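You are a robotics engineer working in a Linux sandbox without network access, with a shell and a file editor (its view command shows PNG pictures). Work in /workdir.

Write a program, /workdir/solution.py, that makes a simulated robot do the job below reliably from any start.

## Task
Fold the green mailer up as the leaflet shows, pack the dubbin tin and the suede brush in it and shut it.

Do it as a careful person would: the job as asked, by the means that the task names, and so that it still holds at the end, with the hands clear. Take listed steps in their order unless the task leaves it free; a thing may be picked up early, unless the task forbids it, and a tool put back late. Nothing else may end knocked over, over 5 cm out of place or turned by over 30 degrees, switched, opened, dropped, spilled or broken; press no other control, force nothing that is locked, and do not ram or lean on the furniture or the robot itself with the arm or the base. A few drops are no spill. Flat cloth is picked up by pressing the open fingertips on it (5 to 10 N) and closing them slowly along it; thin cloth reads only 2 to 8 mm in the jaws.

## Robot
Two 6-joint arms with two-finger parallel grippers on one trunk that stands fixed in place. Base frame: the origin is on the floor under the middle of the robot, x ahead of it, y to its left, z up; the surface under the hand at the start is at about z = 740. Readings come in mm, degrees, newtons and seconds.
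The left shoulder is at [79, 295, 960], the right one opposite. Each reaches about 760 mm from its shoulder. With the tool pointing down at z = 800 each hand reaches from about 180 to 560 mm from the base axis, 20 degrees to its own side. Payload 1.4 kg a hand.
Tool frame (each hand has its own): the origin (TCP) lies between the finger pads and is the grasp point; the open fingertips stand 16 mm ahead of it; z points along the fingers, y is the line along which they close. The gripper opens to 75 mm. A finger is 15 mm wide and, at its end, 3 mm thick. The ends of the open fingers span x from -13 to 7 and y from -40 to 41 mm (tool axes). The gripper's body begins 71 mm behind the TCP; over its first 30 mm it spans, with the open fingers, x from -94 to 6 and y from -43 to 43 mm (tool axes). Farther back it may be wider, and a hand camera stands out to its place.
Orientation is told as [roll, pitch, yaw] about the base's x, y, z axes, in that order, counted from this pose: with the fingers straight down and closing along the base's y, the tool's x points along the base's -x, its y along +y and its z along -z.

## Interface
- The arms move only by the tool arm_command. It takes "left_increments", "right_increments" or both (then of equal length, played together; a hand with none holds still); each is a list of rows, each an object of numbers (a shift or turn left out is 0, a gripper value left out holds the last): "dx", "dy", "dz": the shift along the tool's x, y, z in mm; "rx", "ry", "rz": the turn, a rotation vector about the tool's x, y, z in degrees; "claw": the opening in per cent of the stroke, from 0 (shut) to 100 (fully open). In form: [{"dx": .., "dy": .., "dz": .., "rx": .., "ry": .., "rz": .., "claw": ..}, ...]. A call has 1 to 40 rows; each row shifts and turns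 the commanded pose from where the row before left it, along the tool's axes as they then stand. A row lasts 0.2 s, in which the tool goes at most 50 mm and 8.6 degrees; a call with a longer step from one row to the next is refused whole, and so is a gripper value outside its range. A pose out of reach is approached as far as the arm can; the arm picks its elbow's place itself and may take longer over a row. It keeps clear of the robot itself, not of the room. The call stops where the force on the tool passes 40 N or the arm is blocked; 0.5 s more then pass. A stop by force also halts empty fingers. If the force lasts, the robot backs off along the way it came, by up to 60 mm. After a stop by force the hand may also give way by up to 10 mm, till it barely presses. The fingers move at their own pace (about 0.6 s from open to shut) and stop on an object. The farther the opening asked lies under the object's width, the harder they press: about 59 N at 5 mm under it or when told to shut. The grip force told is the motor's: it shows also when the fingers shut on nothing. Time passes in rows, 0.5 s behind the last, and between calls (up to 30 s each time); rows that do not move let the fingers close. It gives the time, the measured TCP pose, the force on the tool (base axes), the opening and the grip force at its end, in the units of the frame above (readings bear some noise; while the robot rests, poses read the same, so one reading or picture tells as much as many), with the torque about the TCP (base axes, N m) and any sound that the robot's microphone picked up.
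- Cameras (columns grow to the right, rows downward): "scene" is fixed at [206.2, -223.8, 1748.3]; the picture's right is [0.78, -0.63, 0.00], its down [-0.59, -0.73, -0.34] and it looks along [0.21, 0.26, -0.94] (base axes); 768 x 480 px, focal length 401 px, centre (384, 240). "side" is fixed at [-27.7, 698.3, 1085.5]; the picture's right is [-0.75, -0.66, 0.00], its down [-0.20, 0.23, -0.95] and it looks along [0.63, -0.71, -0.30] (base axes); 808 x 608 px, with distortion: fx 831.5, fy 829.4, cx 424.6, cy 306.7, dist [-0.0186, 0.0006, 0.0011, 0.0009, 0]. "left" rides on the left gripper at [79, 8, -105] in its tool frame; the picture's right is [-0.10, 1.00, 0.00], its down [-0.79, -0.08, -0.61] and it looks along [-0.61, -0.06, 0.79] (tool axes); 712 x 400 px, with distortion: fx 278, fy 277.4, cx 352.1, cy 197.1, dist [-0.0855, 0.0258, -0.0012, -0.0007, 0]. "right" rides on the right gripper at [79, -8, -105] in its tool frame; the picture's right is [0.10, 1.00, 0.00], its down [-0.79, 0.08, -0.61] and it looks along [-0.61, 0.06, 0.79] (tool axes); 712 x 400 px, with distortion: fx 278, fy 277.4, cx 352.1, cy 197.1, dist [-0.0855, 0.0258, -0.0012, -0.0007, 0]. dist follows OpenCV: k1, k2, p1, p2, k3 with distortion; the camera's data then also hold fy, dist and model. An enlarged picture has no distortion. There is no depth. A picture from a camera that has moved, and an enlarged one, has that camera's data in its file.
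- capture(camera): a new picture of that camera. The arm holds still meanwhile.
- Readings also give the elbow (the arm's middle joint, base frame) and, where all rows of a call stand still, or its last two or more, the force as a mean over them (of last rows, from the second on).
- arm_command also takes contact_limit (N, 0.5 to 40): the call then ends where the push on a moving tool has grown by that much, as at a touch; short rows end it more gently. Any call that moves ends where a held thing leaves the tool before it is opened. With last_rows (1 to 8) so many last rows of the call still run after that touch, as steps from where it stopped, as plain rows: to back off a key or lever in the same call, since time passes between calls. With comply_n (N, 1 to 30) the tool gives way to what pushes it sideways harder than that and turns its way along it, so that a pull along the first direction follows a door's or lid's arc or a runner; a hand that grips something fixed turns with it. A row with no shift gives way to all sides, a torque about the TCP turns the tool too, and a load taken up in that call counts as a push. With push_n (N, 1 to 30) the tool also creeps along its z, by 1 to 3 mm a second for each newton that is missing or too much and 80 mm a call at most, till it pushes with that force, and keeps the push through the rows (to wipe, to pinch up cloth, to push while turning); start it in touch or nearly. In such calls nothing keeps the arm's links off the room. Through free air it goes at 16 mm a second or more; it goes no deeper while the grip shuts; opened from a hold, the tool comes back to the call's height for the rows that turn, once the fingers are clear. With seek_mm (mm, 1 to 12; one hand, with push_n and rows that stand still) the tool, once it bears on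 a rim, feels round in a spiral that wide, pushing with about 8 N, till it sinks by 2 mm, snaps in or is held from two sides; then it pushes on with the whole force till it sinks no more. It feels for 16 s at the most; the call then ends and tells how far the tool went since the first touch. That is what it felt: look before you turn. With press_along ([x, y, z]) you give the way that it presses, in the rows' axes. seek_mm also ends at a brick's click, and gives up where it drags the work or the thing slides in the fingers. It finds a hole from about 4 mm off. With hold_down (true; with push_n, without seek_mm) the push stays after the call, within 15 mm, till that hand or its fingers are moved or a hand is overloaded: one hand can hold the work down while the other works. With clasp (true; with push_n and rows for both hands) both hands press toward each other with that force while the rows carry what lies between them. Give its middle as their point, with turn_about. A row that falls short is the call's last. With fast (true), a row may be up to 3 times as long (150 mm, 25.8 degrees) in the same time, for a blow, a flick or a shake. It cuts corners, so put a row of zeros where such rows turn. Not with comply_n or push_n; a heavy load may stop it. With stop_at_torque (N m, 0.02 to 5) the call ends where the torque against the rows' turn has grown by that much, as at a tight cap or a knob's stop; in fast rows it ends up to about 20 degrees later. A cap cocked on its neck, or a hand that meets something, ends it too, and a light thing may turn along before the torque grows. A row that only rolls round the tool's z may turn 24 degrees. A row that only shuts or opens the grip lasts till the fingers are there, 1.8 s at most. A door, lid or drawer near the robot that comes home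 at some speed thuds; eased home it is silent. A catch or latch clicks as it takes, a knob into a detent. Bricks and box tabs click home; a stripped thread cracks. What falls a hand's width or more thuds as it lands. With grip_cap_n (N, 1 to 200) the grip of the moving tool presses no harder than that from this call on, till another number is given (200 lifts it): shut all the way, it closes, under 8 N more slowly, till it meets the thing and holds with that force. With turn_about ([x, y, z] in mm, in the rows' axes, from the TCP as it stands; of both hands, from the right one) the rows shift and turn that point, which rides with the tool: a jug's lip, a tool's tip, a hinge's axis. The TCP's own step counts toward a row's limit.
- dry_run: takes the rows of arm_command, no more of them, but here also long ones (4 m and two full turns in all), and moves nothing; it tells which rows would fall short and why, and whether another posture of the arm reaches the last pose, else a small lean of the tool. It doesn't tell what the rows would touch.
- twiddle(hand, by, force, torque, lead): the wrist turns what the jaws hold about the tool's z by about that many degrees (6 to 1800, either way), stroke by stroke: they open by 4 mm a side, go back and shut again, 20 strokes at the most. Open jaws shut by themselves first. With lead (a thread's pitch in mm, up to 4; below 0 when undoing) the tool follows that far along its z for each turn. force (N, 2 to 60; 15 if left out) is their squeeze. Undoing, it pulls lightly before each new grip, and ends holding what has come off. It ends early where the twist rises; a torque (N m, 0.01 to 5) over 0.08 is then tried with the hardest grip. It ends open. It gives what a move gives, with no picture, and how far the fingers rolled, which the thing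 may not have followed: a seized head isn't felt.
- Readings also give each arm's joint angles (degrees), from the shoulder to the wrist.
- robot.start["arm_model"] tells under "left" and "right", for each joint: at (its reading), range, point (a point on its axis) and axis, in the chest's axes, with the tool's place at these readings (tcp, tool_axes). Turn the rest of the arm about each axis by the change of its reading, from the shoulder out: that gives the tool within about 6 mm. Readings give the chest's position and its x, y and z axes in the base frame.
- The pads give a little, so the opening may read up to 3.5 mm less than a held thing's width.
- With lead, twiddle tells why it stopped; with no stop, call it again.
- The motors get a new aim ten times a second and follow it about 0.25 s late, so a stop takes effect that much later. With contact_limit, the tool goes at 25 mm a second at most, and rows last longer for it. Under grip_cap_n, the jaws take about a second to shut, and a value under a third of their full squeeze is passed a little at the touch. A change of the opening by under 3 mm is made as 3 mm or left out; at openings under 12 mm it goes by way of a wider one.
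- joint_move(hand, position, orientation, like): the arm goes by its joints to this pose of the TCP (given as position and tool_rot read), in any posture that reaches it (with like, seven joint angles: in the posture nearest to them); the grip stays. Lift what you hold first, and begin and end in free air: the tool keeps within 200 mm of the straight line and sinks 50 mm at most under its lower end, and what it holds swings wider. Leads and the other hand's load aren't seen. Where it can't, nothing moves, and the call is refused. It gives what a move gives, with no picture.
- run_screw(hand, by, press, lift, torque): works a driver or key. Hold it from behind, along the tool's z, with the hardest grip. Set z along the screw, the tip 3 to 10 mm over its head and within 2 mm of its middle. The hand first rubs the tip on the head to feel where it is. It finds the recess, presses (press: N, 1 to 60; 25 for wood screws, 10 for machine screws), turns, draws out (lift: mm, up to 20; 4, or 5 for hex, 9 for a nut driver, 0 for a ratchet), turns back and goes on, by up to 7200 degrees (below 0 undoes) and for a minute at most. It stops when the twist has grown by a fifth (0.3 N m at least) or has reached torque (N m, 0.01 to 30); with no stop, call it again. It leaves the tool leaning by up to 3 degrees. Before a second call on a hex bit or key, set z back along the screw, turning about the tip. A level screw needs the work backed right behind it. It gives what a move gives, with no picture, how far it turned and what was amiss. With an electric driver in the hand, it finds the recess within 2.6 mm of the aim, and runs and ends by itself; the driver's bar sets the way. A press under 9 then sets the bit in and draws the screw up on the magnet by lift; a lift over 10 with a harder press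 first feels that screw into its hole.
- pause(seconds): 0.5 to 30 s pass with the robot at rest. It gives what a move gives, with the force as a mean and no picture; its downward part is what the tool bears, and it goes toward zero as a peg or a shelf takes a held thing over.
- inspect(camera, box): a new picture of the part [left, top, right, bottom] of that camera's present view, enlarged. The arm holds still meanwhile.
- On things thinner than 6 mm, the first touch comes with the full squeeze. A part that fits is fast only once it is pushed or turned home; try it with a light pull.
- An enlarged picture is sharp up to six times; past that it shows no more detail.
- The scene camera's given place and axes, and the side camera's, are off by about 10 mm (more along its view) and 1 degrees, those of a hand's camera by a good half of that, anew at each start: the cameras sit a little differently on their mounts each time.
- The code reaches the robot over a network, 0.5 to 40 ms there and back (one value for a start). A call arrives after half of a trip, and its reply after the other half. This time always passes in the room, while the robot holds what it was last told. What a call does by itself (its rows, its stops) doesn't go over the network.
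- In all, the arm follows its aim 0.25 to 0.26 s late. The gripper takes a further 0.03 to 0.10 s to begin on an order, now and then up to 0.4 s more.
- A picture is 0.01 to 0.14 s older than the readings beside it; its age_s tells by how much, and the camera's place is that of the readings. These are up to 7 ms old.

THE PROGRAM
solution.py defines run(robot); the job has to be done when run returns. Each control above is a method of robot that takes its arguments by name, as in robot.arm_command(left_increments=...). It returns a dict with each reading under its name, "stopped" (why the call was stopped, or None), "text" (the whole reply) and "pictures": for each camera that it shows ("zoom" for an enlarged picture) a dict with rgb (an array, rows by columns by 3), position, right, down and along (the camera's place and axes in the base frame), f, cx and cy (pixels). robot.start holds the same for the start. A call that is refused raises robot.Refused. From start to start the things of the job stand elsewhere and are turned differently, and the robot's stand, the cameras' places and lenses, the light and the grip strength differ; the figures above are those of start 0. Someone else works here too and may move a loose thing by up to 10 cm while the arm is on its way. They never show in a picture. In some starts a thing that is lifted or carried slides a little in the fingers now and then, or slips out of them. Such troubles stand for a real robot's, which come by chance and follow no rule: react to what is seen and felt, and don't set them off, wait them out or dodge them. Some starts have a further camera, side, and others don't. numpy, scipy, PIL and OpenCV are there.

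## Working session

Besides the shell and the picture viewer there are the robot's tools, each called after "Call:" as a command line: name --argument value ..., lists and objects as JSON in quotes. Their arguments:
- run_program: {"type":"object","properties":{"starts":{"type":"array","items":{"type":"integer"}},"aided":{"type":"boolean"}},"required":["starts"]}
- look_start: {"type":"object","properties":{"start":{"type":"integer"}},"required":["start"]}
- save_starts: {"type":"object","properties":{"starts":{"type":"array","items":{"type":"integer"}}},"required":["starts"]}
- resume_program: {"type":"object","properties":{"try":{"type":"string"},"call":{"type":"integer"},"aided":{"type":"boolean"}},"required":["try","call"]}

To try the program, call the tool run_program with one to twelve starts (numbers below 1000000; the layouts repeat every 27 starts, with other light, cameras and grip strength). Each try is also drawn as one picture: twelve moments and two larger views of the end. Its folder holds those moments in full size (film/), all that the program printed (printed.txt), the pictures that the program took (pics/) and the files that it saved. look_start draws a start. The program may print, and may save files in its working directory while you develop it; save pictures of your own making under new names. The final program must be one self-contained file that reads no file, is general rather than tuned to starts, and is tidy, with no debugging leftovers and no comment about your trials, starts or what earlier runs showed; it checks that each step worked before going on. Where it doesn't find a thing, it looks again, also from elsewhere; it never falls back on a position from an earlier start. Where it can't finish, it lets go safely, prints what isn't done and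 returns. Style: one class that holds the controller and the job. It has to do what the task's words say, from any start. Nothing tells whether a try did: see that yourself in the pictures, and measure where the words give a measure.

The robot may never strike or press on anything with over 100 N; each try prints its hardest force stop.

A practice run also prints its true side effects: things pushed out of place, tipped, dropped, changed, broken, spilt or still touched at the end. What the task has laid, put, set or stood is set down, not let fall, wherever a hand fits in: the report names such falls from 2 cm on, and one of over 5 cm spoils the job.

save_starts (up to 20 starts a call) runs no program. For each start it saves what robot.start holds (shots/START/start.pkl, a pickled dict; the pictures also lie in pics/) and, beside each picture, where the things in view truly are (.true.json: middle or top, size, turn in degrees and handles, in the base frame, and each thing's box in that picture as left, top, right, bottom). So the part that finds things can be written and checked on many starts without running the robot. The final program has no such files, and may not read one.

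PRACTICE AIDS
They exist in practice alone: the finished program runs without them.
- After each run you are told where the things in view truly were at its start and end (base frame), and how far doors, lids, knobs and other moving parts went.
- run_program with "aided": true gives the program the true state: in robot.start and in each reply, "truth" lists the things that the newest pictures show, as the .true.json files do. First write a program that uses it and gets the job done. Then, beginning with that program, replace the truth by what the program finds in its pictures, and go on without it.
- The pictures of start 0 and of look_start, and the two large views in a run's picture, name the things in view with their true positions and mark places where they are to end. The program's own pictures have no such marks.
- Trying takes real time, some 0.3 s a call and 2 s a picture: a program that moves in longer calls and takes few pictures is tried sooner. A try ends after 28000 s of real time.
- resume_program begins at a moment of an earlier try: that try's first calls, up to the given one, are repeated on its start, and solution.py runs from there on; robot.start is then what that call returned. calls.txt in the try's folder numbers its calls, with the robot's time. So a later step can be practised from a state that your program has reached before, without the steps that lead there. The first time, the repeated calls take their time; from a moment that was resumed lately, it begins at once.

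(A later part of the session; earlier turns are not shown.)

```bash
cd /workdir && cat src/c_model.py && cat t1.py
```

```text
    # ------------------------------------------------------------ the mailer's shape

    def build_model(self):
        """Bounding planes of every panel, and sample points along the edges of both its faces."""
        planes, samples = [], []
        outlines = [outline.astype(np.float32) for *_, outline in PANELS.values()]
        for index, outline in enumerate(outlines):
            planes += [(index, 0, 0, 1, CARD, True), (index, 0, 0, -1, 0, True)]
            for a, b in zip(outline, np.roll(outline, -1, 0)):
                along = unit(b - a)
                out = np.array([along[1], -along[0]])
                beyond = tuple(map(float, (a + b) / 2 + out))
                crease = any(cv2.pointPolygonTest(other, beyond, False) > 0 for other in outlines)
                grown = out * CARD / 2 * crease
                planes.append((index, *out, 0, out @ (a + grown), crease))
                count = max(1, round(np.linalg.norm(b - a) / 8))
                for share in (np.arange(count) + 0.5) / count:
                    samples += [(index, *(a + (b - a) * share + grown), z, *along, 0) for z in (0, CARD)]
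        self.planes, self.samples = np.array(planes), np.array(samples)

    @staticmethod
    def panel_frames(angles):
        """Turn and shift of every panel from the flat blank, given the creases' angles."""
        frames = {"base": (np.eye(3), np.zeros(3))}
        bends = turn([np.append(PANELS[name][2], 0) * angles[name] for name in CREASES])
        for name, bend in zip(CREASES, bends):
            rotation, shift = frames[PANELS[name][0]]
            pivot = np.append(PANELS[name][1], CARD / 2)
            frames[name] = (rotation @ bend, rotation @ (pivot - bend @ pivot) + shift)
        return frames

    def place_samples(self, angles):
        """Points and directions of the edge samples, and the panels' planes, in the mailer's frame."""
        rotations, shifts = map(np.array, zip(*self.panel_frames(angles).values()))
        own, of_plane = self.samples[:, 0].astype(int), self.planes[:, 0].astype(int)
        points = np.einsum("nij,nj->ni", rotations[own], self.samples[:, 1:4]) + shifts[own]
        tangents = np.einsum("nij,nj->ni", rotations[own], self.samples[:, 4:])
        normals = np.einsum("nij,nj->ni", rotations[of_plane], self.planes[:, 1:4])
        return points, tangents, normals, self.planes[:, 4] + (normals * shifts[of_plane]).sum(1)

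    def cast(self, eye, rays, normals, offsets):
        """For each ray: the panel that it meets first (or -1), and whether the spot is green."""
        slope = normals.astype(np.float32) @ rays.T.astype(np.float32) + np.float32(1e-9)
        depth = (offsets - normals @ eye).astype(np.float32)[:, None] / slope
        firsts = np.searchsorted(self.planes[:, 0], np.arange(len(PANELS)))
        entering = np.where(slope < 0, depth, np.float32(0))
        enter = np.maximum.reduceat(entering, firsts)
        leave = np.minimum.reduceat(np.where(slope > 0, depth, np.float32(np.inf)), firsts)
        enter[enter >= leave] = np.inf
        panel, nearest = enter.argmin(0), enter.min(0)
        green = (entering[self.planes[:, 5] > 0] == nearest).any(0)
        return np.where(np.isfinite(nearest), panel, -1), green

    def green_edges(self, view, eye, axes, angles, panels=None):
        """Samples where the picture should pass from green to something else: index, pixel, way out."""
        points, tangents, normals, offsets = self.place_samples(angles)
        pixels = self.project(view, eye, axes, points)
        along = self.project(view, eye, axes, points + tangents) - pixels
        across = along[:, ::-1] * (1, -1) / (np.linalg.norm(along, axis=1)[:, None] + 1e-9)
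        usable = (self.pick(view["clear"], pixels) > 0.5) & ((points - eye) @ axes[:, 2] > 30)
        if panels is not None:
            usable &= np.isin(self.samples[:, 0], [list(PANELS).index(name) for name in panels])
        index = np.flatnonzero(usable)
        probes = np.vstack([pixels[index] + across[index] * step for step in (-0.8, 0.8)])
        panel, green = self.cast(eye, self.rays(view, axes, probes), normals, offsets)
        panel, green = panel.reshape(2, -1), green.reshape(2, -1)
        keep = (green[0] != green[1]) & (panel == self.samples[index, 0]).any(0)
        index = index[keep]
        return index, pixels[index], across[index] * np.where(green[0, keep], 1, -1)[:, None]

    # ------------------------------------------------------------ pictures

    @staticmethod
    def prepare(picture):
        """A picture without distortion, with maps of where it is green and where no arm is."""
        f, cx, cy = picture["f"], picture["cx"], picture["cy"]
        rgb = np.ascontiguousarray(picture["rgb"])
        if picture.get("dist") is not None:
            lens = np.array([[f, 0, cx], [0, picture["fy"], cy], [0, 0, 1]])
            rgb = cv2.undistort(rgb, lens, np.array(picture["dist"]), None,
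                                np.array([[f, 0, cx], [0, f, cy], [0, 0, 1]]))
        colour = cv2.GaussianBlur(rgb.astype(np.float32), (0, 0), 0.8)
        red, green, blue = colour.transpose(2, 0, 1)
        greenness = (green - np.maximum(red, blue)) / (red + green + blue + 30)
        grey = colour.max(2) - colour.min(2) < 0.16 * colour.max(2) + 3
        arm = cv2.morphologyEx(grey.astype(np.uint8), cv2.MORPH_OPEN, np.ones((7, 7), np.uint8))
        axes = Rotation.from_matrix(np.stack([picture[key] for key in ("right", "down", "along")], 1)).as_matrix()
        return {"colour": colour, "f": f, "centre": np.array([cx, cy]), "eye": np.array(picture["position"], float),
                "axes": axes, "green": np.clip((greenness - 0.045) / 0.05, -1, 1),
                "clear": 1 - cv2.dilate(arm, np.ones((5, 5), np.uint8)).astype(np.float32)}

    @staticmethod
    def project(view, eye, axes, points):
        local = (points - eye) @ axes
        return view["centre"] + view["f"] * local[..., :2] / np.maximum(local[..., 2:], 1)

    @staticmethod
    def rays(view, axes, pixels):
        flat = (pixels - view["centre"]) / view["f"]
        return flat @ axes[:, :2].T + axes[:, 2]

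    @staticmethod
    def pick(image, pixels):
        """The image's values at these pixels, 0 outside it."""
        if not pixels.size:
            return np.zeros(pixels.shape[:-1])
        grid = np.clip(pixels, -9, 9999).astype(np.float32).reshape(len(pixels), -1, 2)
        return cv2.remap(image, grid, None, cv2.INTER_LINEAR).reshape(pixels.shape[:-1])

    def edge_strength(self, view, pixels, ways):
        """From -1 to 1: how clearly green ends at each pixel in the given direction."""
        inside, outside = (self.pick(view["green"], pixels + ways * step) for step in (-1.5, 1.5))
        return (inside - outside) / 2 * self.pick(view["clear"], pixels)

import glob,pickle,time,sys
exec(open('src/a_head.py').read()+open('src/c_model.py').read())
np.set_printoptions(precision=1,suppress=True,linewidth=200)
NAME={'front':'front wall','back':'back wall','lid':'lid','tuck':'tuck flap'}
for w in ('left','right'): NAME.update({f'{w} front ear':f'{w} front ear',f'{w} back ear':f'{w} back ear',f'{w} outer':f'{w} outer wall',f'{w} top':f'{w} wall top',f'{w} inner':f'{w} inner wall',f'{w} wing':f'{w} lid wing'})
def fitcam(m,v,eye,axes,A,piv):
    P=m.place_samples(A)[0]; x=np.zeros(6)
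    cam=lambda x:(piv+turn(x[:3])@(eye-piv)+x[3:],turn(x[:3])@axes)
    for rng in (30,22,15,10,7,5,3,3):
        i,px,w=m.green_edges(v,*cam(x),A)
        if len(i)<12: return None
        s=np.arange(-rng,rng+.1,.5); S=m.edge_strength(v,px[:,None]+w[:,None]*s[:,None],w[:,None])
        k=(S*(1-.4*abs(s)/rng)).argmax(1); near=abs(s-s[k][:,None])<=2; Wt=np.maximum(S,0)**2*near
        off=(Wt*s).sum(1)/(Wt.sum(1)+1e-9); g=S[np.arange(len(k)),k]>.4
        J=np.stack([((m.project(v,*cam(x+e*.01),P[i])-px)*w).sum(1)/.01 for e in np.eye(6)],1); sig=np.array([4,4,4,8,8,8.]); d=np.zeros(6)
        for it in range(5):
            r=off-J@d; wt=g/(1+(r/max(.7,rng/(2+it*2)))**2)/max(1,rng/3)**2
            d=np.linalg.solve(J.T@(J*wt[:,None])+np.diag(1/sig**2),J.T@(wt*off)-x/sig**2)
        x+=d
    return x,cam(x),(i,px,w,off,g)
if __name__=='__main__':
  m=MailerPacker(); m.build_model(); ims=[]
  for f in sorted(glob.glob('runs/0[3-5]*_start1/a*.pkl')):
    p,last,tr=pickle.load(open(f,'rb'))
    if round(p['f'])!=278: continue
    T={t['name']:t for t in tr}
    if 'green mailer' not in T or T['green mailer']['tilt']>1: continue
    A={k:T.get('green mailer '+n,{'now':np.nan})['now'] for k,n in NAME.items()}
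    for k in A:
        if np.isnan(A[k]): A[k]=0 if k in('lid','tuck') or 'wing' in k or f<'runs/035' else 85 if k in('front','back') or ('ear' in k and f>'runs/038') else 0
    c=np.array(T['green mailer']['centre'][:2]+[740.]); R=spin(T['green mailer']['yaw']); v=m.prepare(p)
    h=min(('left','right'),key=lambda h:abs(np.linalg.norm(np.array(last[h+'_position'])-p['position'])-131.6))
    Rt=Rotation.from_euler('xyz',last[h+'_tool_rot'],degrees=True).as_matrix()@DOWN; tip=R.T@(last[h+'_position']+Rt@TIP-c)
    t=time.time(); o=fitcam(m,v,R.T@(v['eye']-c),R.T@v['axes'],A,tip)
    if o is None: continue
    x,cam,(i,px,w,off,g)=o; ok=g&(abs(off)<1.2)
    if int(f[-5])%2==0: print(f[5:8]+f[-7:-4],h[0],'q',np.array(last[h+'_joint angles'])[[0,1,3,4,5,6]].round().astype(int),'rot',Rt.T@R@x[:3],'tool',Rt.T@R@x[3:],len(i),'%.2f'%ok.mean(),'%.2f'%(time.time()-t))
    im=v['colour'].astype(np.uint8).copy()
    for q,k in zip(px,ok): cv2.circle(im,tuple(map(int,q*8)),10,(255,255,0) if k else (255,0,0),-1,cv2.LINE_AA,3)
    cv2.putText(im,f[5:8]+f[-7:-4],(5,20),0,.7,(255,255,255),2); ims.append(im)
  sel=ims[::len(ims)//6][:6]; cv2.imwrite('v/a.png',np.vstack([np.hstack(sel[i:i+2]) for i in (0,2,4)])[...,::-1])
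```

```bash
cd /workdir && cat lib1.py | head -330
```

```text
import numpy as np, pickle
from PIL import Image
from scipy.spatial.transform import Rotation as Rot
np.set_printoptions(precision=1,suppress=True,linewidth=200)
DOWN=np.diag([-1.,1,-1]); HANDS=('left','right'); TIP=np.array([0,0,16.])
STIFF=np.array([250,300,300,18,25,8.]); JOINTS=[0,1,3,4,5,6]
def unit(v): v=np.array(v,float); return v/np.linalg.norm(v)
def turn(v): return Rot.from_rotvec(v,degrees=True).as_matrix()
def Rz(a): return turn([0,0,a])
def rotvec(R): return Rot.from_matrix(R).as_rotvec(degrees=True)
def rpy(*a): return Rot.from_euler('xyz',a,degrees=True).as_matrix()@DOWN
def torpy(R): return Rot.from_matrix(R@DOWN).as_euler('xyz',degrees=True)
def frame(z,x):
    z=unit(z); x=np.array(x,float); x=unit(x-z*(x@z)); return np.stack([x,np.cross(z,x),z],1)
def lean(az,tilt,cam=-90):
    a=np.radians(az)
    return turn(np.array([-np.sin(a),np.cos(a),0])*tilt)@Rz(cam-180)@DOWN
def mR(R): return np.diag([-1.,1,1])@R@np.diag([1.,-1,1])
def proj(p,P):
    d=np.asarray(P,float)-p['position']; z=d@p['along']
    return np.stack([p['cx']+p['f']*(d@p['right'])/z,p['cy']+p['f']*(d@p['down'])/z],-1)
SHORT={'front wall':'F','back wall':'B','lid':'lid','tuck flap':'tuck','left front ear':'lfe','right front ear':'rfe','left back ear':'lbe','right back ear':'rbe','left outer wall':'LO','left wall top':'LT','left inner wall':'LI','right outer wall':'RO','right wall top':'RT','right inner wall':'RI','left lid wing':'lw','right lid wing':'rw'}
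def arcy(c,r,a0,a1,n,x,sy,z0=1.5):
    r=np.broadcast_to(np.linspace(*r,n) if np.ndim(r) else r,n)
    return [[x,sy*(c+q*np.cos(np.radians(a))),z0+q*np.sin(np.radians(a))] for q,a in zip(r,np.linspace(a0,a1,n))]
def arcx(c,r,a0,a1,n,y,z0=1.5): return [[p[1],p[0],p[2]] for p in arcy(c,r,a0,a1,n,y,1,z0)]
class X:
    def __init__(s,robot,model=None):
        s.r=robot; s.last=robot.start; s.model=robot.start.get('arm_model') or AM
        s.cmd={h:s.pose(h) for h in HANDS}; s.pt={h:TIP for h in HANDS}; s.pics={}; s.A={}; s.shown={}; s.quiet=False; s.n=0; s.m=None
        s.note(); s.log={}
        if 'STATE' in globals() and round(s.last['t'],1) in STATE: s.cmd={h:(np.array(a),np.array(b)) for h,(a,b) in STATE[round(s.last['t'],1)].items()}; print('restored')
    def keep(s): s.log[round(s.last['t'],1)]={h:(a.tolist(),b.tolist()) for h,(a,b) in s.cmd.items()}
    def pose(s,h): return np.array(s.last[h+'_position'],float),rpy(*s.last[h+'_tool_rot'])
    def note(s,r=None):
        T={t['name']:t for t in (r or s.last).get('truth',[])}; s.T=T
        s.m=T.get('green mailer',s.m)
        for k,v in SHORT.items():
            if 'green mailer '+k in T: s.A[v]=round(T['green mailer '+k]['now'])
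    def setM(s): s.Mc=np.array(s.m['centre'][:2]+[740.]); s.MR=Rz(s.m['yaw'])
    def state(s,full=False):
        now=dict(s.A,M=(*[int(v) for v in s.m['centre']],int(s.m['yaw']),s.m['tilt']) if s.m else None)
        o=' '.join(f'{k}={v}' for k,v in now.items() if v!=(0 if full else s.shown.get(k,0))); s.shown=now; return o.replace(', ',',')
    def tip(s,h):
        p,R=s.pose(h); return s.MR.T@(p+R@s.pt[h]-s.Mc)
    def aim(s,h):
        p,R=s.cmd[h]; return s.MR.T@(p+R@s.pt[h]-s.Mc)
    def finger(s,h,R,op,toward): s.pt[h]=np.array([0,np.sign(R[:,1]@np.array(toward,float))*op/2,16.])
    def path(s,h,pts,R=None,op=None,step=30,n=None):
        rows=[]
        if np.ndim(pts[0])==0: pts=[pts]
        for i,p in enumerate(pts):
            p0,R0=s.cmd[h]; R1=R0 if R is None else s.MR@(R[i] if isinstance(R,list) else R)
            a=p0+R0@s.pt[h]; b=s.Mc+s.MR@np.array(p,float); rv=rotvec(R0.T@R1)
            k=n or max(1,int(np.ceil(max(np.linalg.norm(b-a)/step,np.linalg.norm(rv)/7))))
            for j in range(1,k+1):
                Rj=R0@turn(rv*j/k); pj=a+(b-a)*j/k-Rj@s.pt[h]; pc,Rc=s.cmd[h]
                row=dict(zip(('dx','dy','dz','rx','ry','rz'),map(float,np.r_[Rc.T@(pj-pc),rv/k])))
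                if op is not None: row['claw']=op/.75
                rows.append(row); s.cmd[h]=(pj,Rj)
        return rows
    def send(s,rows,tag='',**kw):
        n=max(map(len,rows.values()))
        for i in range(0,n,40):
            s.last=s.r.arm_command(**{h+'_increments':(r+[{'dx':0.}]*n)[:n][i:i+40] for h,r in rows.items()},**kw)
            if s.last['stopped']: break
        s.note()
        for h in rows:
            if not s.quiet or (s.last['stopped'] and 'contact_limit' not in kw): s.report(h,tag,len(rows)>1)
            if s.last['stopped']: s.cmd[h]=(s.pose(h)[0],s.cmd[h][1] if 'contact_limit' in kw else s.pose(h)[1])
            if any(k.startswith(h+' hand out of reach') for k in s.last):
                s.cmd[h]=s.pose(h); s.short=getattr(s,'short',0)+1
                if s.short>3: raise RuntimeError('short')
        s.keep()
        return s.last
    def mv(s,h,pts,R=None,op=None,step=30,n=None,tag='',**kw): return s.send({h:s.path(h,pts,R,op,step,n)},tag,**kw)
    def free(s,h,pts,R=None,op=None,step=40):
        "move in free air; resync if the hand did not arrive"
        q=s.quiet; s.quiet=True
        s.mv(h,pts,R,op,step); goal=s.aim(h); Rg=s.MR.T@s.cmd[h][1]
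        for i in range(3):
            if np.linalg.norm(s.tip(h)-goal)<5 and np.linalg.norm(rotvec(s.pose(h)[1].T@s.MR@Rg))<1.8: break
            if i: print('resync',h,s.tip(h)-goal,rotvec(s.pose(h)[1].T@s.MR@Rg)); s.cmd[h]=s.pose(h)
            s.mv(h,[goal,goal,goal],Rg)
        s.quiet=q
    def report(s,h,tag='',both=False):
        f=lambda v:' '.join('%.0f'%x for x in v)
        a=s.tip(h); snd=[l[:70] for l in s.last['text'].split('\n') if not l.startswith(('t:','left_','right_','chest','stopped','left joints','right joints'))]; o=HANDS[h=='left']; Fo=s.MR.T@np.array(s.last[o+'_contact_force'])
        if np.linalg.norm(Fo)>4 and not both: snd.append('other '+f(Fo))
        print(f"[{s.last['t']}] {tag} {h[0]} at {f(a[:2])} {a[2]:.1f} e({f(s.aim(h)-a)}) F({f(s.MR.T@np.array(s.last[h+'_contact_force']))}) op{s.last[h+'_opening']:.0f} |",s.state(),(s.last['stopped'] or '')[:9],*snd)
    def wait(s,t,h=None):
        s.last=s.r.pause(seconds=t); s.note()
        if h: s.report(h,f'wait{t}')
    def give(s,h,F):
        "shift of the command that makes the tool push with F (mailer axes)"
        m=s.model[h]; q=s.last[h+'_joint angles']; R=np.eye(3); t=np.array(s.last['chest position'],float); Jm=[]
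        p,Q=s.pose(h); p=p+Q@s.pt[h]
        for i in JOINTS:
            ax=unit(m['axis'][i]); c=np.array(m['point'][i]); Jm.append(np.cross(R@ax,p-R@c-t))
            r=turn(ax*(q[i]-m['at'][i])); t=R@(c-r@c)+t; R=R@r
        Jm=np.array(Jm)@s.MR; F=np.array(F,float)
        return Jm.T@(Jm@F/STIFF/1000)+F*.05
    def touch(s,h,x,y,R=None,op=None,z0=40):
        s.free(h,[[x,y,z0],[x,y,11]],R,op); a=s.aim(h)
        s.mv(h,[x,y,-10],step=3,contact_limit=4,tag='touch')
        z=s.tip(h)[2]; Rc=s.cmd[h][1]; s.cmd[h]=(s.Mc+s.MR@[x,y,z]-Rc@s.pt[h],Rc)
        return z
    def press(s,h,f=15):
        s.mv(h,s.tip(h)+s.give(h,[0,0,-f]),n=3,tag='press')
    def snap(s,cam,box=None,save=True):
        r=s.r.capture(camera=cam) if box is None else s.r.inspect(camera=cam,box=[int(b) for b in box])
        p=r['pictures'][cam if box is None else 'zoom']; s.note(r)
        if box is None: s.pics[cam]=p
        if save:
            Image.fromarray(p['rgb']).save(f'a{s.n}.png')
            pickle.dump((p,{k:v for k,v in s.last.items() if k!='pictures'},r.get('truth')),open(f'a{s.n}.pkl','wb')); s.n+=1
    def look(s,cam='side',P=(0,20,40),r=170):
        if cam not in s.pics: s.snap(cam,save=False)
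        p=s.pics[cam]; W=s.Mc+s.MR@np.array(P,float); c=proj(p,W); k=r*p['f']/((W-p['position'])@p['along'])
        h,w=p['rgb'].shape[:2]; kx=k*w/h
        s.snap(cam,[max(0,c[0]-kx),max(0,c[1]-k),min(w,c[0]+kx),min(h,c[1]+k)])
def run(robot):
    d=X(robot)
    if d.m: d.setM()
    try: go(d)
    except Exception as e: print("EXC",repr(e))
    finally: pickle.dump(d.log,open("state.pkl","wb")); print("END",d.state(True)); print("\n"*3000)
AM= {'left': {'at': [15.23, 12.32, 0.0, 97.32, 70.07, 90.26, 14.8], 'range': [[-148.0, 173.0], [-88.0, 118.0], [0.0, 0.0], [2.0, 175.0], [-88.0, 88.0], [2.0, 178.0], [-118.0, 118.0]], 'point': [[60.0, 300.0, -40.9], [79.3, 294.7, 0.0], [79.3, 294.7, 0.0], [133.6, 279.9, 257.9], [375.7, 214.0, 232.1], [414.2, 203.6, 158.3], [376.3, 214.1, 122.8]], 'axis': [[0.0, 0.0, -1.0], [0.2627, 0.9649, 0.0], [0.0, 0.0, 0.0], [0.2627, 0.9649, 0.0], [0.2627, 0.9649, 0.0], [0.9649, -0.2627, 0.0053], [-0.0063, -0.003, 1.0]], 'slides': [False, False, False, False, False, False, False], 'tcp': [333.2, 214.8, -8.4], 'tool_axes': [[-1.0, 0.0076, -0.0063], [0.0075, 1.0, 0.0031], [0.0063, 0.003, -1.0]]}, 'right': {'at': [-21.62, 6.71, 0.0, 104.23, 69.56, 90.55, -21.11], 'range': [[-148.0, 173.0], [-88.0, 118.0], [0.0, 0.0], [2.0, 175.0], [-88.0, 88.0], [2.0, 178.0], [-118.0, 118.0]], 'point': [[60.0, -300.0, -40.9], [78.6, -307.3, 0.0], [78.6, -307.3, 0.0], [107.3, -318.7, 262.2], [339.9, -410.9, 230.7], [376.0, -425.3, 156.4], [338.9, -410.9, 121.4]], 'axis': [[0.0, 0.0, 1.0], [0.3685, 0.9296, 0.0], [0.0, 0.0, 0.0], [0.3685, 0.9296, 0.0], [0.3685, 0.9296, 0.0], [-0.9296, 0.3685, 0.0085], [-0.0115, -0.0058, -0.9999]], 'slides': [False, False, False, False, False, False, False], 'tcp': [293.4, -411.3, -9.1], 'tool_axes': [[-0.9999, 0.009, 0.0114], [0.0089,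 0.9999, -0.0059], [-0.0115, -0.0058, -0.9999]]}}
def slide(d,x,y,yaw,r=85,c=(0,0),f=5,tilt=14,lag=12):
    d.setM(); c0=d.Mc.copy(); yaw0=d.m['yaw']; da=(yaw-yaw0+180)%360-180
    d.Mc=np.array([0,0,740.]); d.MR=np.eye(3); d.pt={h:np.array([3,0,16.]) for h in HANDS}
    pc=c0-d.Mc+Rz(yaw0)@[*c,0]; P={}; R=lean(180,tilt,180); al=[float(v) for v in R.T@[0,0,-1.]]
    for h,s in zip(HANDS,(1,-1)):
        P[h]=pc+Rz(-da/2)@[0,s*r,0]
        d.free(h,[*P[h][:2],120],R,0)
    q=d.quiet; d.quiet=True
    for h in HANDS: P[h][2]=d.touch(h,*P[h][:2])
    d.send({h:d.path(h,P[h],n=3) for h in HANDS},'press',push_n=f,press_along=al); d.quiet=q
    n=int(max(abs(da)/5,np.hypot(x-c0[0],y-c0[1])/8))+1; a=np.array([*c0[:2],0]); b=np.array([x,y,0]); W={}
    for h in HANDS:
        w=[a+(b-a)*t+Rz(da*t)@(P[h]-a) for t in np.arange(0,n+1)/n]; W[h]=w[1:]+[w[-1]+unit(w[-1]-w[-2])*lag]
    d.send({h:d.path(h,W[h],n=1) for h in HANDS},'slide',push_n=f,press_along=al)
    for h in HANDS: d.cmd[h]=(d.cmd[h][0]*[1,1,0]+d.pose(h)[0]*[0,0,1]-[0,0,5],d.cmd[h][1])
    d.quiet=True
    d.send({h:d.path(h,[d.tip(h)+[0,0,3],d.tip(h)+[0,0,110]],n=3) for h in HANDS},'up'); d.quiet=q
    d.setM(); d.pt={h:TIP for h in HANDS}
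def hold(d,h,x,y,R,f=20):
    q=d.quiet; d.quiet=True; d.pt[h]=TIP
    z=d.touch(h,x,y,R,0,40); d.quiet=q
    d.mv(h,[x,y,z],n=5,push_n=f,hold_down=True,press_along=[float(v) for v in R.T@[0,0,-1.]],tag='hold')
def flift(d,h,hinge,out,L,R0,top=48,follow=.5,pre=15,op=75,gap=7):
    "friction-lift a flap; hinge: point on its crease, out: its direction, R0: upright hand"
    out=np.array([*out,0.]); hinge=np.array([*hinge,0.]); up=np.array([0,0,1.]); ax=np.cross(up,out)
    R=turn(ax*10)@R0; d.finger(h,R,op,out); q=d.quiet; d.quiet=True
    p=hinge+out*(L+gap); z=d.touch(h,*p[:2],R,op); d.quiet=q
    d.mv(h,[p+up*(z-1),hinge+out*(L-pre)+up*(z-1)],[R,turn(ax*13)@R0],step=5,tag=f'z{z:.1f} load')
    A=np.linspace(0,top,7)[1:]; dr=lambda a:out*np.cos(np.radians(a))+up*np.sin(np.radians(a))
    d.mv(h,[hinge+up*z+dr(a)*L-dr(a*follow)*pre for a in A],[turn(ax*(13-a*follow))@R0 for a in A],n=1,tag='lift')
    d.mv(h,[hinge+up*z+dr(top)*(L+6),hinge+up*z+dr(top*.7)*(L+14)],turn(ax*10)@R0,step=8,tag='off')
    return z
def down(d,h): return [float(v) for v in d.cmd[h][1].T@[0,0,-1.]]
def hold(d,h,x,y,R,f=20):
    q=d.quiet; d.quiet=True; d.pt[h]=TIP
    z=d.touch(h,x,y,R,0,40); d.quiet=q
    g=d.give(h,[0,0,-f]); print('give',g)
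    d.mv(h,np.array([x,y,z])+g*[1,1,.8],n=5,push_n=f,hold_down=True,press_along=down(d,h),tag='hold')
def raise_flap(d,h,hinge,out,L,R0,pre=15,gap=7,end=143,r2=None,then=None):
    out=np.array([*out,0.]); hinge=np.array([*hinge,0.]); up=np.array([0,0,1.]); ax=np.cross(up,out)
    Rt=lambda t:turn(ax*t)@R0
    dr=lambda a:out*np.cos(np.radians(a))+up*np.sin(np.radians(a))
    d.finger(h,Rt(10),75,out); q=d.quiet; d.quiet=True
    p=hinge+out*(L+gap); z=d.touch(h,*p[:2],Rt(10),75); d.quiet=q
    if then: then()
    d.mv(h,[p+up*(z-1),hinge+out*(L-pre)+up*(z-1)],[Rt(10),Rt(13)],step=5,tag=f'z{z:.1f} load')
    A=np.linspace(0,62,8)[1:]
    d.mv(h,[hinge+up*z+dr(a)*L-dr(a*.3)*pre*(1-a/100) for a in A],Rt(13),n=1,tag='lift')
    d.mv(h,d.aim(h)-up*3,op=25,n=4,tag='close'); d.finger(h,Rt(13),25,out)
    r=r2 or L-12; A=np.linspace(100,end,5)
    d.mv(h,[hinge+up*(z+1.5)+dr(a)*r+dr(a-90)*1.5 for a in A],[Rt(13+(a-100)*.4) for a in A],n=1,tag='over')
    return z
def chain(d,h,hinge,out,L,R0,top,pre=20,gap=7,then=None,da=4,grp=2):
    out=np.array([*out,0.]); hinge=np.array([*hinge,0.]); up=np.array([0,0,1.]); ax=np.cross(up,out)
    Rt=lambda t:turn(ax*t)@R0
    dr=lambda a:out*np.cos(np.radians(a))+up*np.sin(np.radians(a))
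    d.finger(h,Rt(8),75,out); q=d.quiet; d.quiet=True
    p=hinge+out*(L+gap); z=d.touch(h,*p[:2],Rt(8),75); d.quiet=q
    if then: then()
    d.mv(h,[p+up*(z-1),hinge+out*(L-pre)+up*(z-1.5)],[Rt(8),Rt(11)],step=5,tag=f'z{z:.1f} load')
    A=np.arange(da,top+1,da)
    for i in range(0,len(A),grp):
        d.mv(h,[hinge+up*z+dr(a)*(L-pre) for a in A[i:i+grp]],Rt(11),n=1,tag='lift')
    d.mv(h,[hinge+up*z+dr(top*.8)*(L-pre),hinge+up*z+dr(top*.6)*(L-5),hinge+up*z+dr(top*.5)*(L+20)],step=15,tag='off')
def lift_off(d,h,dz=60):
    q=d.quiet; d.quiet=True; t=d.tip(h); d.mv(h,[t+[0,0,-3],t+[0,0,dz]],n=3,tag='liftoff'); d.cmd[h]=d.pose(h); d.keep(); d.quiet=q
def tuck_edge(B,lid,tuck,F=0,l3=42.4):
    a=np.radians(np.cumsum([F,B,lid,tuck])); l=np.array([107,49.1,103.5,l3])
    return np.array([0,-53.5+l@np.cos(a),1.5+l@np.sin(a)])
def step1(d,h='right',o='left',cam=0):
    H=lean(-90,12,cam)
    d.free(o,[0,-72,80],H,0)
    d.snap(o,save=False); d.setM()
    R=lean(90,8,cam); d.finger(h,R,75,(0,1,0))
    d.free(h,[0,256,60],R,75); d.snap(h,save=False)
    z=d.touch(h,0,256,R,75); hold(d,o,0,-72,H,24); pre=30
    d.mv(h,[[0,256,z-1],[0,248.5-pre,z-1.5]],[R,lean(90,12,cam)],step=5,tag='load')
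    d.mv(h,[tuck_edge(*w)+[0,-pre,z+1.5] for w in [(4,4,1),(8,9,2),(12,15,4),(14,21,5),(14,27,5),(14,32,5)]],n=2,tag='lift')
    d.mv(h,[tuck_edge(8,32,3)+[0,-5,0],tuck_edge(3,28,2)+[0,25,0],[0,300,80]],tag='off')
def sweep(d,h,hinge,out,R0,W,z=0,n=1,tag='sweep'):
    "W: (angle, radius, lean)"
    out=np.array([*out,0.]); hinge=np.array([*hinge,1.5+z]); up=np.array([0,0,1.]); ax=np.cross(up,out)
    d.mv(h,[hinge+(out*np.cos(np.radians(a))+up*np.sin(np.radians(a)))*r for a,r,t in W],[turn(ax*t)@R0 for a,r,t in W],step=10,tag=tag)
def carry(d,h,g,R,x,y,yaw):
    "grip the front wall at g with orientation R, then bring the box to x,y,yaw"
    d.pt[h]=np.zeros(3); g=np.array(g,float)
    d.free(h,[g+[0,0,70],g+[0,0,40]],R,34); d.mv(h,g,tag='down')
    d.mv(h,g,op=0,n=6,grip_cap_n=15,tag='grip')
    c=d.MR.T@(np.array([x,y,740.])-d.Mc); da=(yaw-d.m['yaw']+180)%360-180; n=int(abs(da)/6)+3; T=np.arange(1,n+1)/n
    d.mv(h,[c*t+Rz(da*t)@g+[0,0,2] for t in T],[Rz(da*t)@R for t in T],n=1,tag='turn')
    d.mv(h,d.aim(h),op=34,n=4,tag='open'); d.mv(h,d.aim(h)+[0,0,80],tag='up'); d.snap(h,save=False); d.setM(); d.pt[h]=TIP
def side(s):
    "hand, other hand, point mirror, orientation maker for side s=+1 (right) or -1"
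    return HANDS[s>0],HANDS[s<0],(lambda p:np.array(p,float)*[s,1,1]),(lambda az,t,cam:lean(az,t,cam) if s>0 else lean(180-az,t,180-cam))
def earpt(sy,a,r,z,off=6):
    a=np.radians(a); y0=56.5 if sy<0 else 59
    return [84.8+r*np.cos(a)+off*np.sin(a),sy*(y0-r*np.sin(a)+off*np.cos(a)),z]
def ears(d,s,end=150):
    h,o,P,L=side(s); d.pt[h]=TIP
    d.free(o,[P([-70,-10,120]),P([-45,0,70])],L(190,28,180),0); hold(d,o,*P([-45,0,0])[:2],L(190,28,180),20)
    d.free(h,[P([150,-75,110]),P([120,-78,60]),P([120,-78,18])],L(0,40,0),0); d.snap(h,save=False); d.setM()
    d.mv(h,[P(earpt(-1,a,33,18)) for a in (0,30,60,90)],step=10,tag='f90')
    d.mv(h,[P(earpt(-1,a,33,18)) for a in (120,end)],L(10,40,0),step=10,tag='fend'); d.snap(h); d.wait(8)
    d.mv(h,[P(earpt(-1,a,36,18)) for a in (120,90,60)],step=20,tag='frel')
    d.free(h,[P([160,0,30]),P([165,82,25]),P([124,82,24])],L(-20,45,0))
    d.mv(h,[P(earpt(1,a,36,22)) for a in (0,30)],step=10,tag='b30')
    d.mv(h,[P(earpt(1,a,33,18)) for a in (60,90)],L(-22,42,0),step=10,tag='b90')
    d.mv(h,[P(earpt(1,a,33,18)) for a in (120,end)],L(-32,42,0),step=10,tag='bend'); d.snap(h); d.wait(8)
    d.mv(h,[P(earpt(1,a,36,18)) for a in (120,90)]+[P([130,10,30]),P([150,0,90])],step=20,tag='brel')
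def ears(d,s,end=150):
    h,o,P,L=side(s); d.pt[h]=TIP
    d.free(h,[P([150,-75,110]),P([124,-74,60]),P([124,-72,14])],L(-55,42,0),0); d.snap(h,save=False); d.setM()
    for a,az in ((0,-55),(30,-45),(60,-25),(90,0),(120,20),(end,30)):
        d.mv(h,P(earpt(-1,a,37,13,3)),L(az,42,0),step=10,tag=f'f{a}')
    d.snap(h); d.wait(8)
    d.mv(h,[P(earpt(-1,a,38,18)) for a in (120,90,60)],L(0,42,0),step=20,tag='frel')
    d.free(h,[P([160,0,30]),P([165,82,25]),P([126,82,24])],L(-15,45,0))
    for a,az,z in ((0,-15,20),(30,-10,15),(60,-10,13),(90,-15,13),(120,-25,13),(end,-35,13)):
        d.mv(h,P(earpt(1,a,37,z,3)),L(az,44,0),step=10,tag=f'b{a}')
    d.snap(h); d.wait(8)
    d.mv(h,[P(earpt(1,a,38,18)) for a in (120,90)]+[P([130,10,30]),P([150,0,90])],step=20,tag='brel')
def ears(d,s,end=150):
    h,o,P,L=side(s); d.pt[h]=TIP; U=L(-35,44,0)
    d.free(h,[P([150,-75,110]),P([120,-76,60]),P([118,-74,17])],U,0); d.snap(h,save=False); d.setM()
    d.mv(h,[P([115,-44,17]),P([98,-33,18]),P([80,-31,19])],step=10,tag='f1')
    d.mv(h,P([72,-34,19]),L(28,44,0),step=10,tag='f2')
    d.mv(h,P([54,-38,19]),step=10,tag='f3')
    d.snap(h); d.wait(8)
    d.mv(h,[P([90,-25,19]),P([125,-15,25])],step=20,tag='frel')
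    d.free(h,[P([160,0,30]),P([165,96,20]),P([122,96,13])],U)
    d.mv(h,P([118,60,13]),step=10,tag='b1')
    d.mv(h,[P([100,42,15]),P([80,38,18])],step=10,tag='b2')
    d.mv(h,P([54,39,19]),step=10,tag='b3')
    d.snap(h); d.wait(8)
    d.mv(h,[P([90,30,19]),P([130,10,30]),P([150,0,90])],step=20,tag='brel')
def wl(s,out,back=22):
    "hand for the side wall: camera toward the robot, top leaning out by out"
    return turn([0,s*out,0])@lean(-90,back,-90)
def wall1(d,s):
    h,o,P,L=side(s); R=wl(s,8); d.finger(h,R,75,(s,0,0))
    d.free(h,[P([198,0,120]),P([198,0,50])],R,75); d.snap(h,save=False); d.setM()
    z=d.touch(h,s*198,0,R,75); pre=14
    d.mv(h,[P([198,0,z-1]),P([189.8-pre,0,z-1])],[R,wl(s,12)],step=5,tag='load')
    for A in ((10,20,30),(40,50,60),(70,80)):
        d.mv(h,[P([141+(49-pre*(1-a/110))*np.cos(np.radians(a)),0,z+(49-pre*a/90)*np.sin(np.radians(a))]) for a in A],n=1,tag='lift')
    d.mv(h,[P([170,0,35]),P([215,0,40]),P([225,0,90])],tag='off'); return z
def wall2(d,s,z):
    h,o,P,L=side(s); d.pt[h]=TIP
    d.free(h,[P([215,0,70]),P([200,0,12])],wl(s,50),0)
    W=lambda a,r:P([88.2+r*np.cos(np.radians(a)),0,z+1+r*np.sin(np.radians(a))])
    d.mv(h,[W(3,80),W(4,64)],step=10,tag='in')
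    d.mv(h,[W(15,58),W(28,52)],step=10,tag='up')
    d.mv(h,[W(40,42),W(65,38),W(92,38)],wl(s,45),step=10,tag='up'); d.snap(h); d.wait(6)
    d.mv(h,[P([130,0,38]),P([175,0,36])],tag='rel')
def wall3(d,s,z):
    h,o,P,L=side(s)
    def go(x,z,t,op,tag,**k):
        R=wl(s,t); old=d.aim(h); d.finger(h,R,op,(s,0,0)); d.mv(h,P([x,0,z]),R,op,step=8,tag=tag,**k)
    go(165,37,35,46,'pre'); go(120,37,35,46,'a'); go(89,37,35,46,'b'); d.snap(h)
    go(89,36,18,44,'c'); go(89,32,3,36,'d'); d.snap(h); go(89,20,0,28,'e'); go(89,13,0,20,'f'); d.snap(h)
    d.pt[h]=TIP; d.mv(h,P([85,0,13]),op=0,n=6,grip_cap_n=25,tag='pinch'); d.snap(h); d.wait(2,h)
    d.mv(h,d.aim(h),op=30,n=4,tag='open'); d.mv(h,d.aim(h)+[0,0,70],tag='up'); d.snap(h)
def jaws(d,h,op,**k):
    d.send({h:[{'claw':op/.75}]},'jaws',**k)
def wall1(d,s):
    h,o,P,L=side(s); R=wl(s,8); d.finger(h,R,75,(s,0,0))
    d.free(h,[P([198,0,120]),P([198,0,50])],R,75); d.snap(h,save=False); d.setM()
    z=d.touch(h,s*198,0,R,75); pre=14
    d.mv(h,[P([198,0,z-1]),P([189.8-pre,0,z-1])],[R,wl(s,12)],step=5,tag='load')
    d.mv(h,[P([174,0,z+12]),P([168,0,z+25]),P([156,0,z+35]),P([140,0,z+38])],step=6,tag='lift')
    d.mv(h,[P([128,0,z+36])],step=6,tag='lift')
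    d.mv(h,[P([170,0,38]),P([205,0,45]),P([215,0,90])],tag='off'); jaws(d,h,0); return z
def wall2(d,s,z):
    h,o,P,L=side(s); d.pt[h]=TIP
    d.free(h,[P([215,0,60]),P([200,0,14])],wl(s,50),0)
    W=lambda a,r:P([88.2+r*np.cos(np.radians(a)),0,z+1+r*np.sin(np.radians(a))])
    d.mv(h,[W(3,80),W(4,62)],step=10,tag='in')
    d.mv(h,[W(15,56),W(28,50)],step=10,tag='up')
    d.mv(h,[W(40,42),W(65,38),W(95,38)],wl(s,45),step=10,tag='up'); d.snap(h); d.wait(6)
    d.mv(h,[P([130,0,38]),P([175,0,40])],tag='rel'); d.mv(h,P([160,0,55]),wl(s,35)); jaws(d,h,46)
def wall2(d,s,z):
    h,o,P,L=side(s); d.pt[h]=TIP
    d.free(h,[P([215,0,60]),P([200,0,14])],wl(s,52),0)
    W=lambda a,r:P([88.2+r*np.cos(np.radians(a)),0,z+1+r*np.sin(np.radians(a))])
    d.mv(h,[W(3,85),W(4,70)],step=10,tag='in')
    d.mv(h,[W(15,68),W(30,66)],step=10,tag='up')
    d.mv(h,[W(45,64),W(60,62)],wl(s,45),step=10,tag='up')
    d.mv(h,[W(78,60),W(95,58)],wl(s,40),step=10,tag='up'); d.snap(h); d.wait(6)
    d.mv(h,[P([130,0,58]),P([175,0,50])],tag='rel'); d.mv(h,P([160,0,55]),wl(s,35)); jaws(d,h,46)
def wall1(d,s):
    h,o,P,L=side(s); R=wl(s,8); d.finger(h,R,75,(s,0,0))
    d.free(h,[P([198,0,120]),P([198,0,50])],R,75); d.snap(h,save=False); d.setM()
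    z=d.touch(h,s*198,0,R,75); pre=16
    d.mv(h,[P([198,0,z-1]),P([189.8-pre,0,z-1])],[R,wl(s,12)],step=5,tag='load')
    d.mv(h,[P([172,0,z+12]),P([166,0,z+25]),P([154,0,z+34]),P([136,0,z+34])],step=6,tag='lift')
    d.mv(h,[P([114,0,z+27])],step=6,tag='lift')
    d.mv(h,[P([160,0,38]),P([205,0,45]),P([215,0,60])],tag='off'); jaws(d,h,0); return z
def wall2(d,s,z):
    h,o,P,L=side(s); d.pt[h]=TIP
    d.free(h,[P([205,0,40]),P([190,0,12])],wl(s,52),0)
    W=lambda a,r:P([88.2+r*np.cos(np.radians(a)),0,z+1+r*np.sin(np.radians(a))])
    d.mv(h,[W(4,80),W(5,66)],step=10,tag='in')
```

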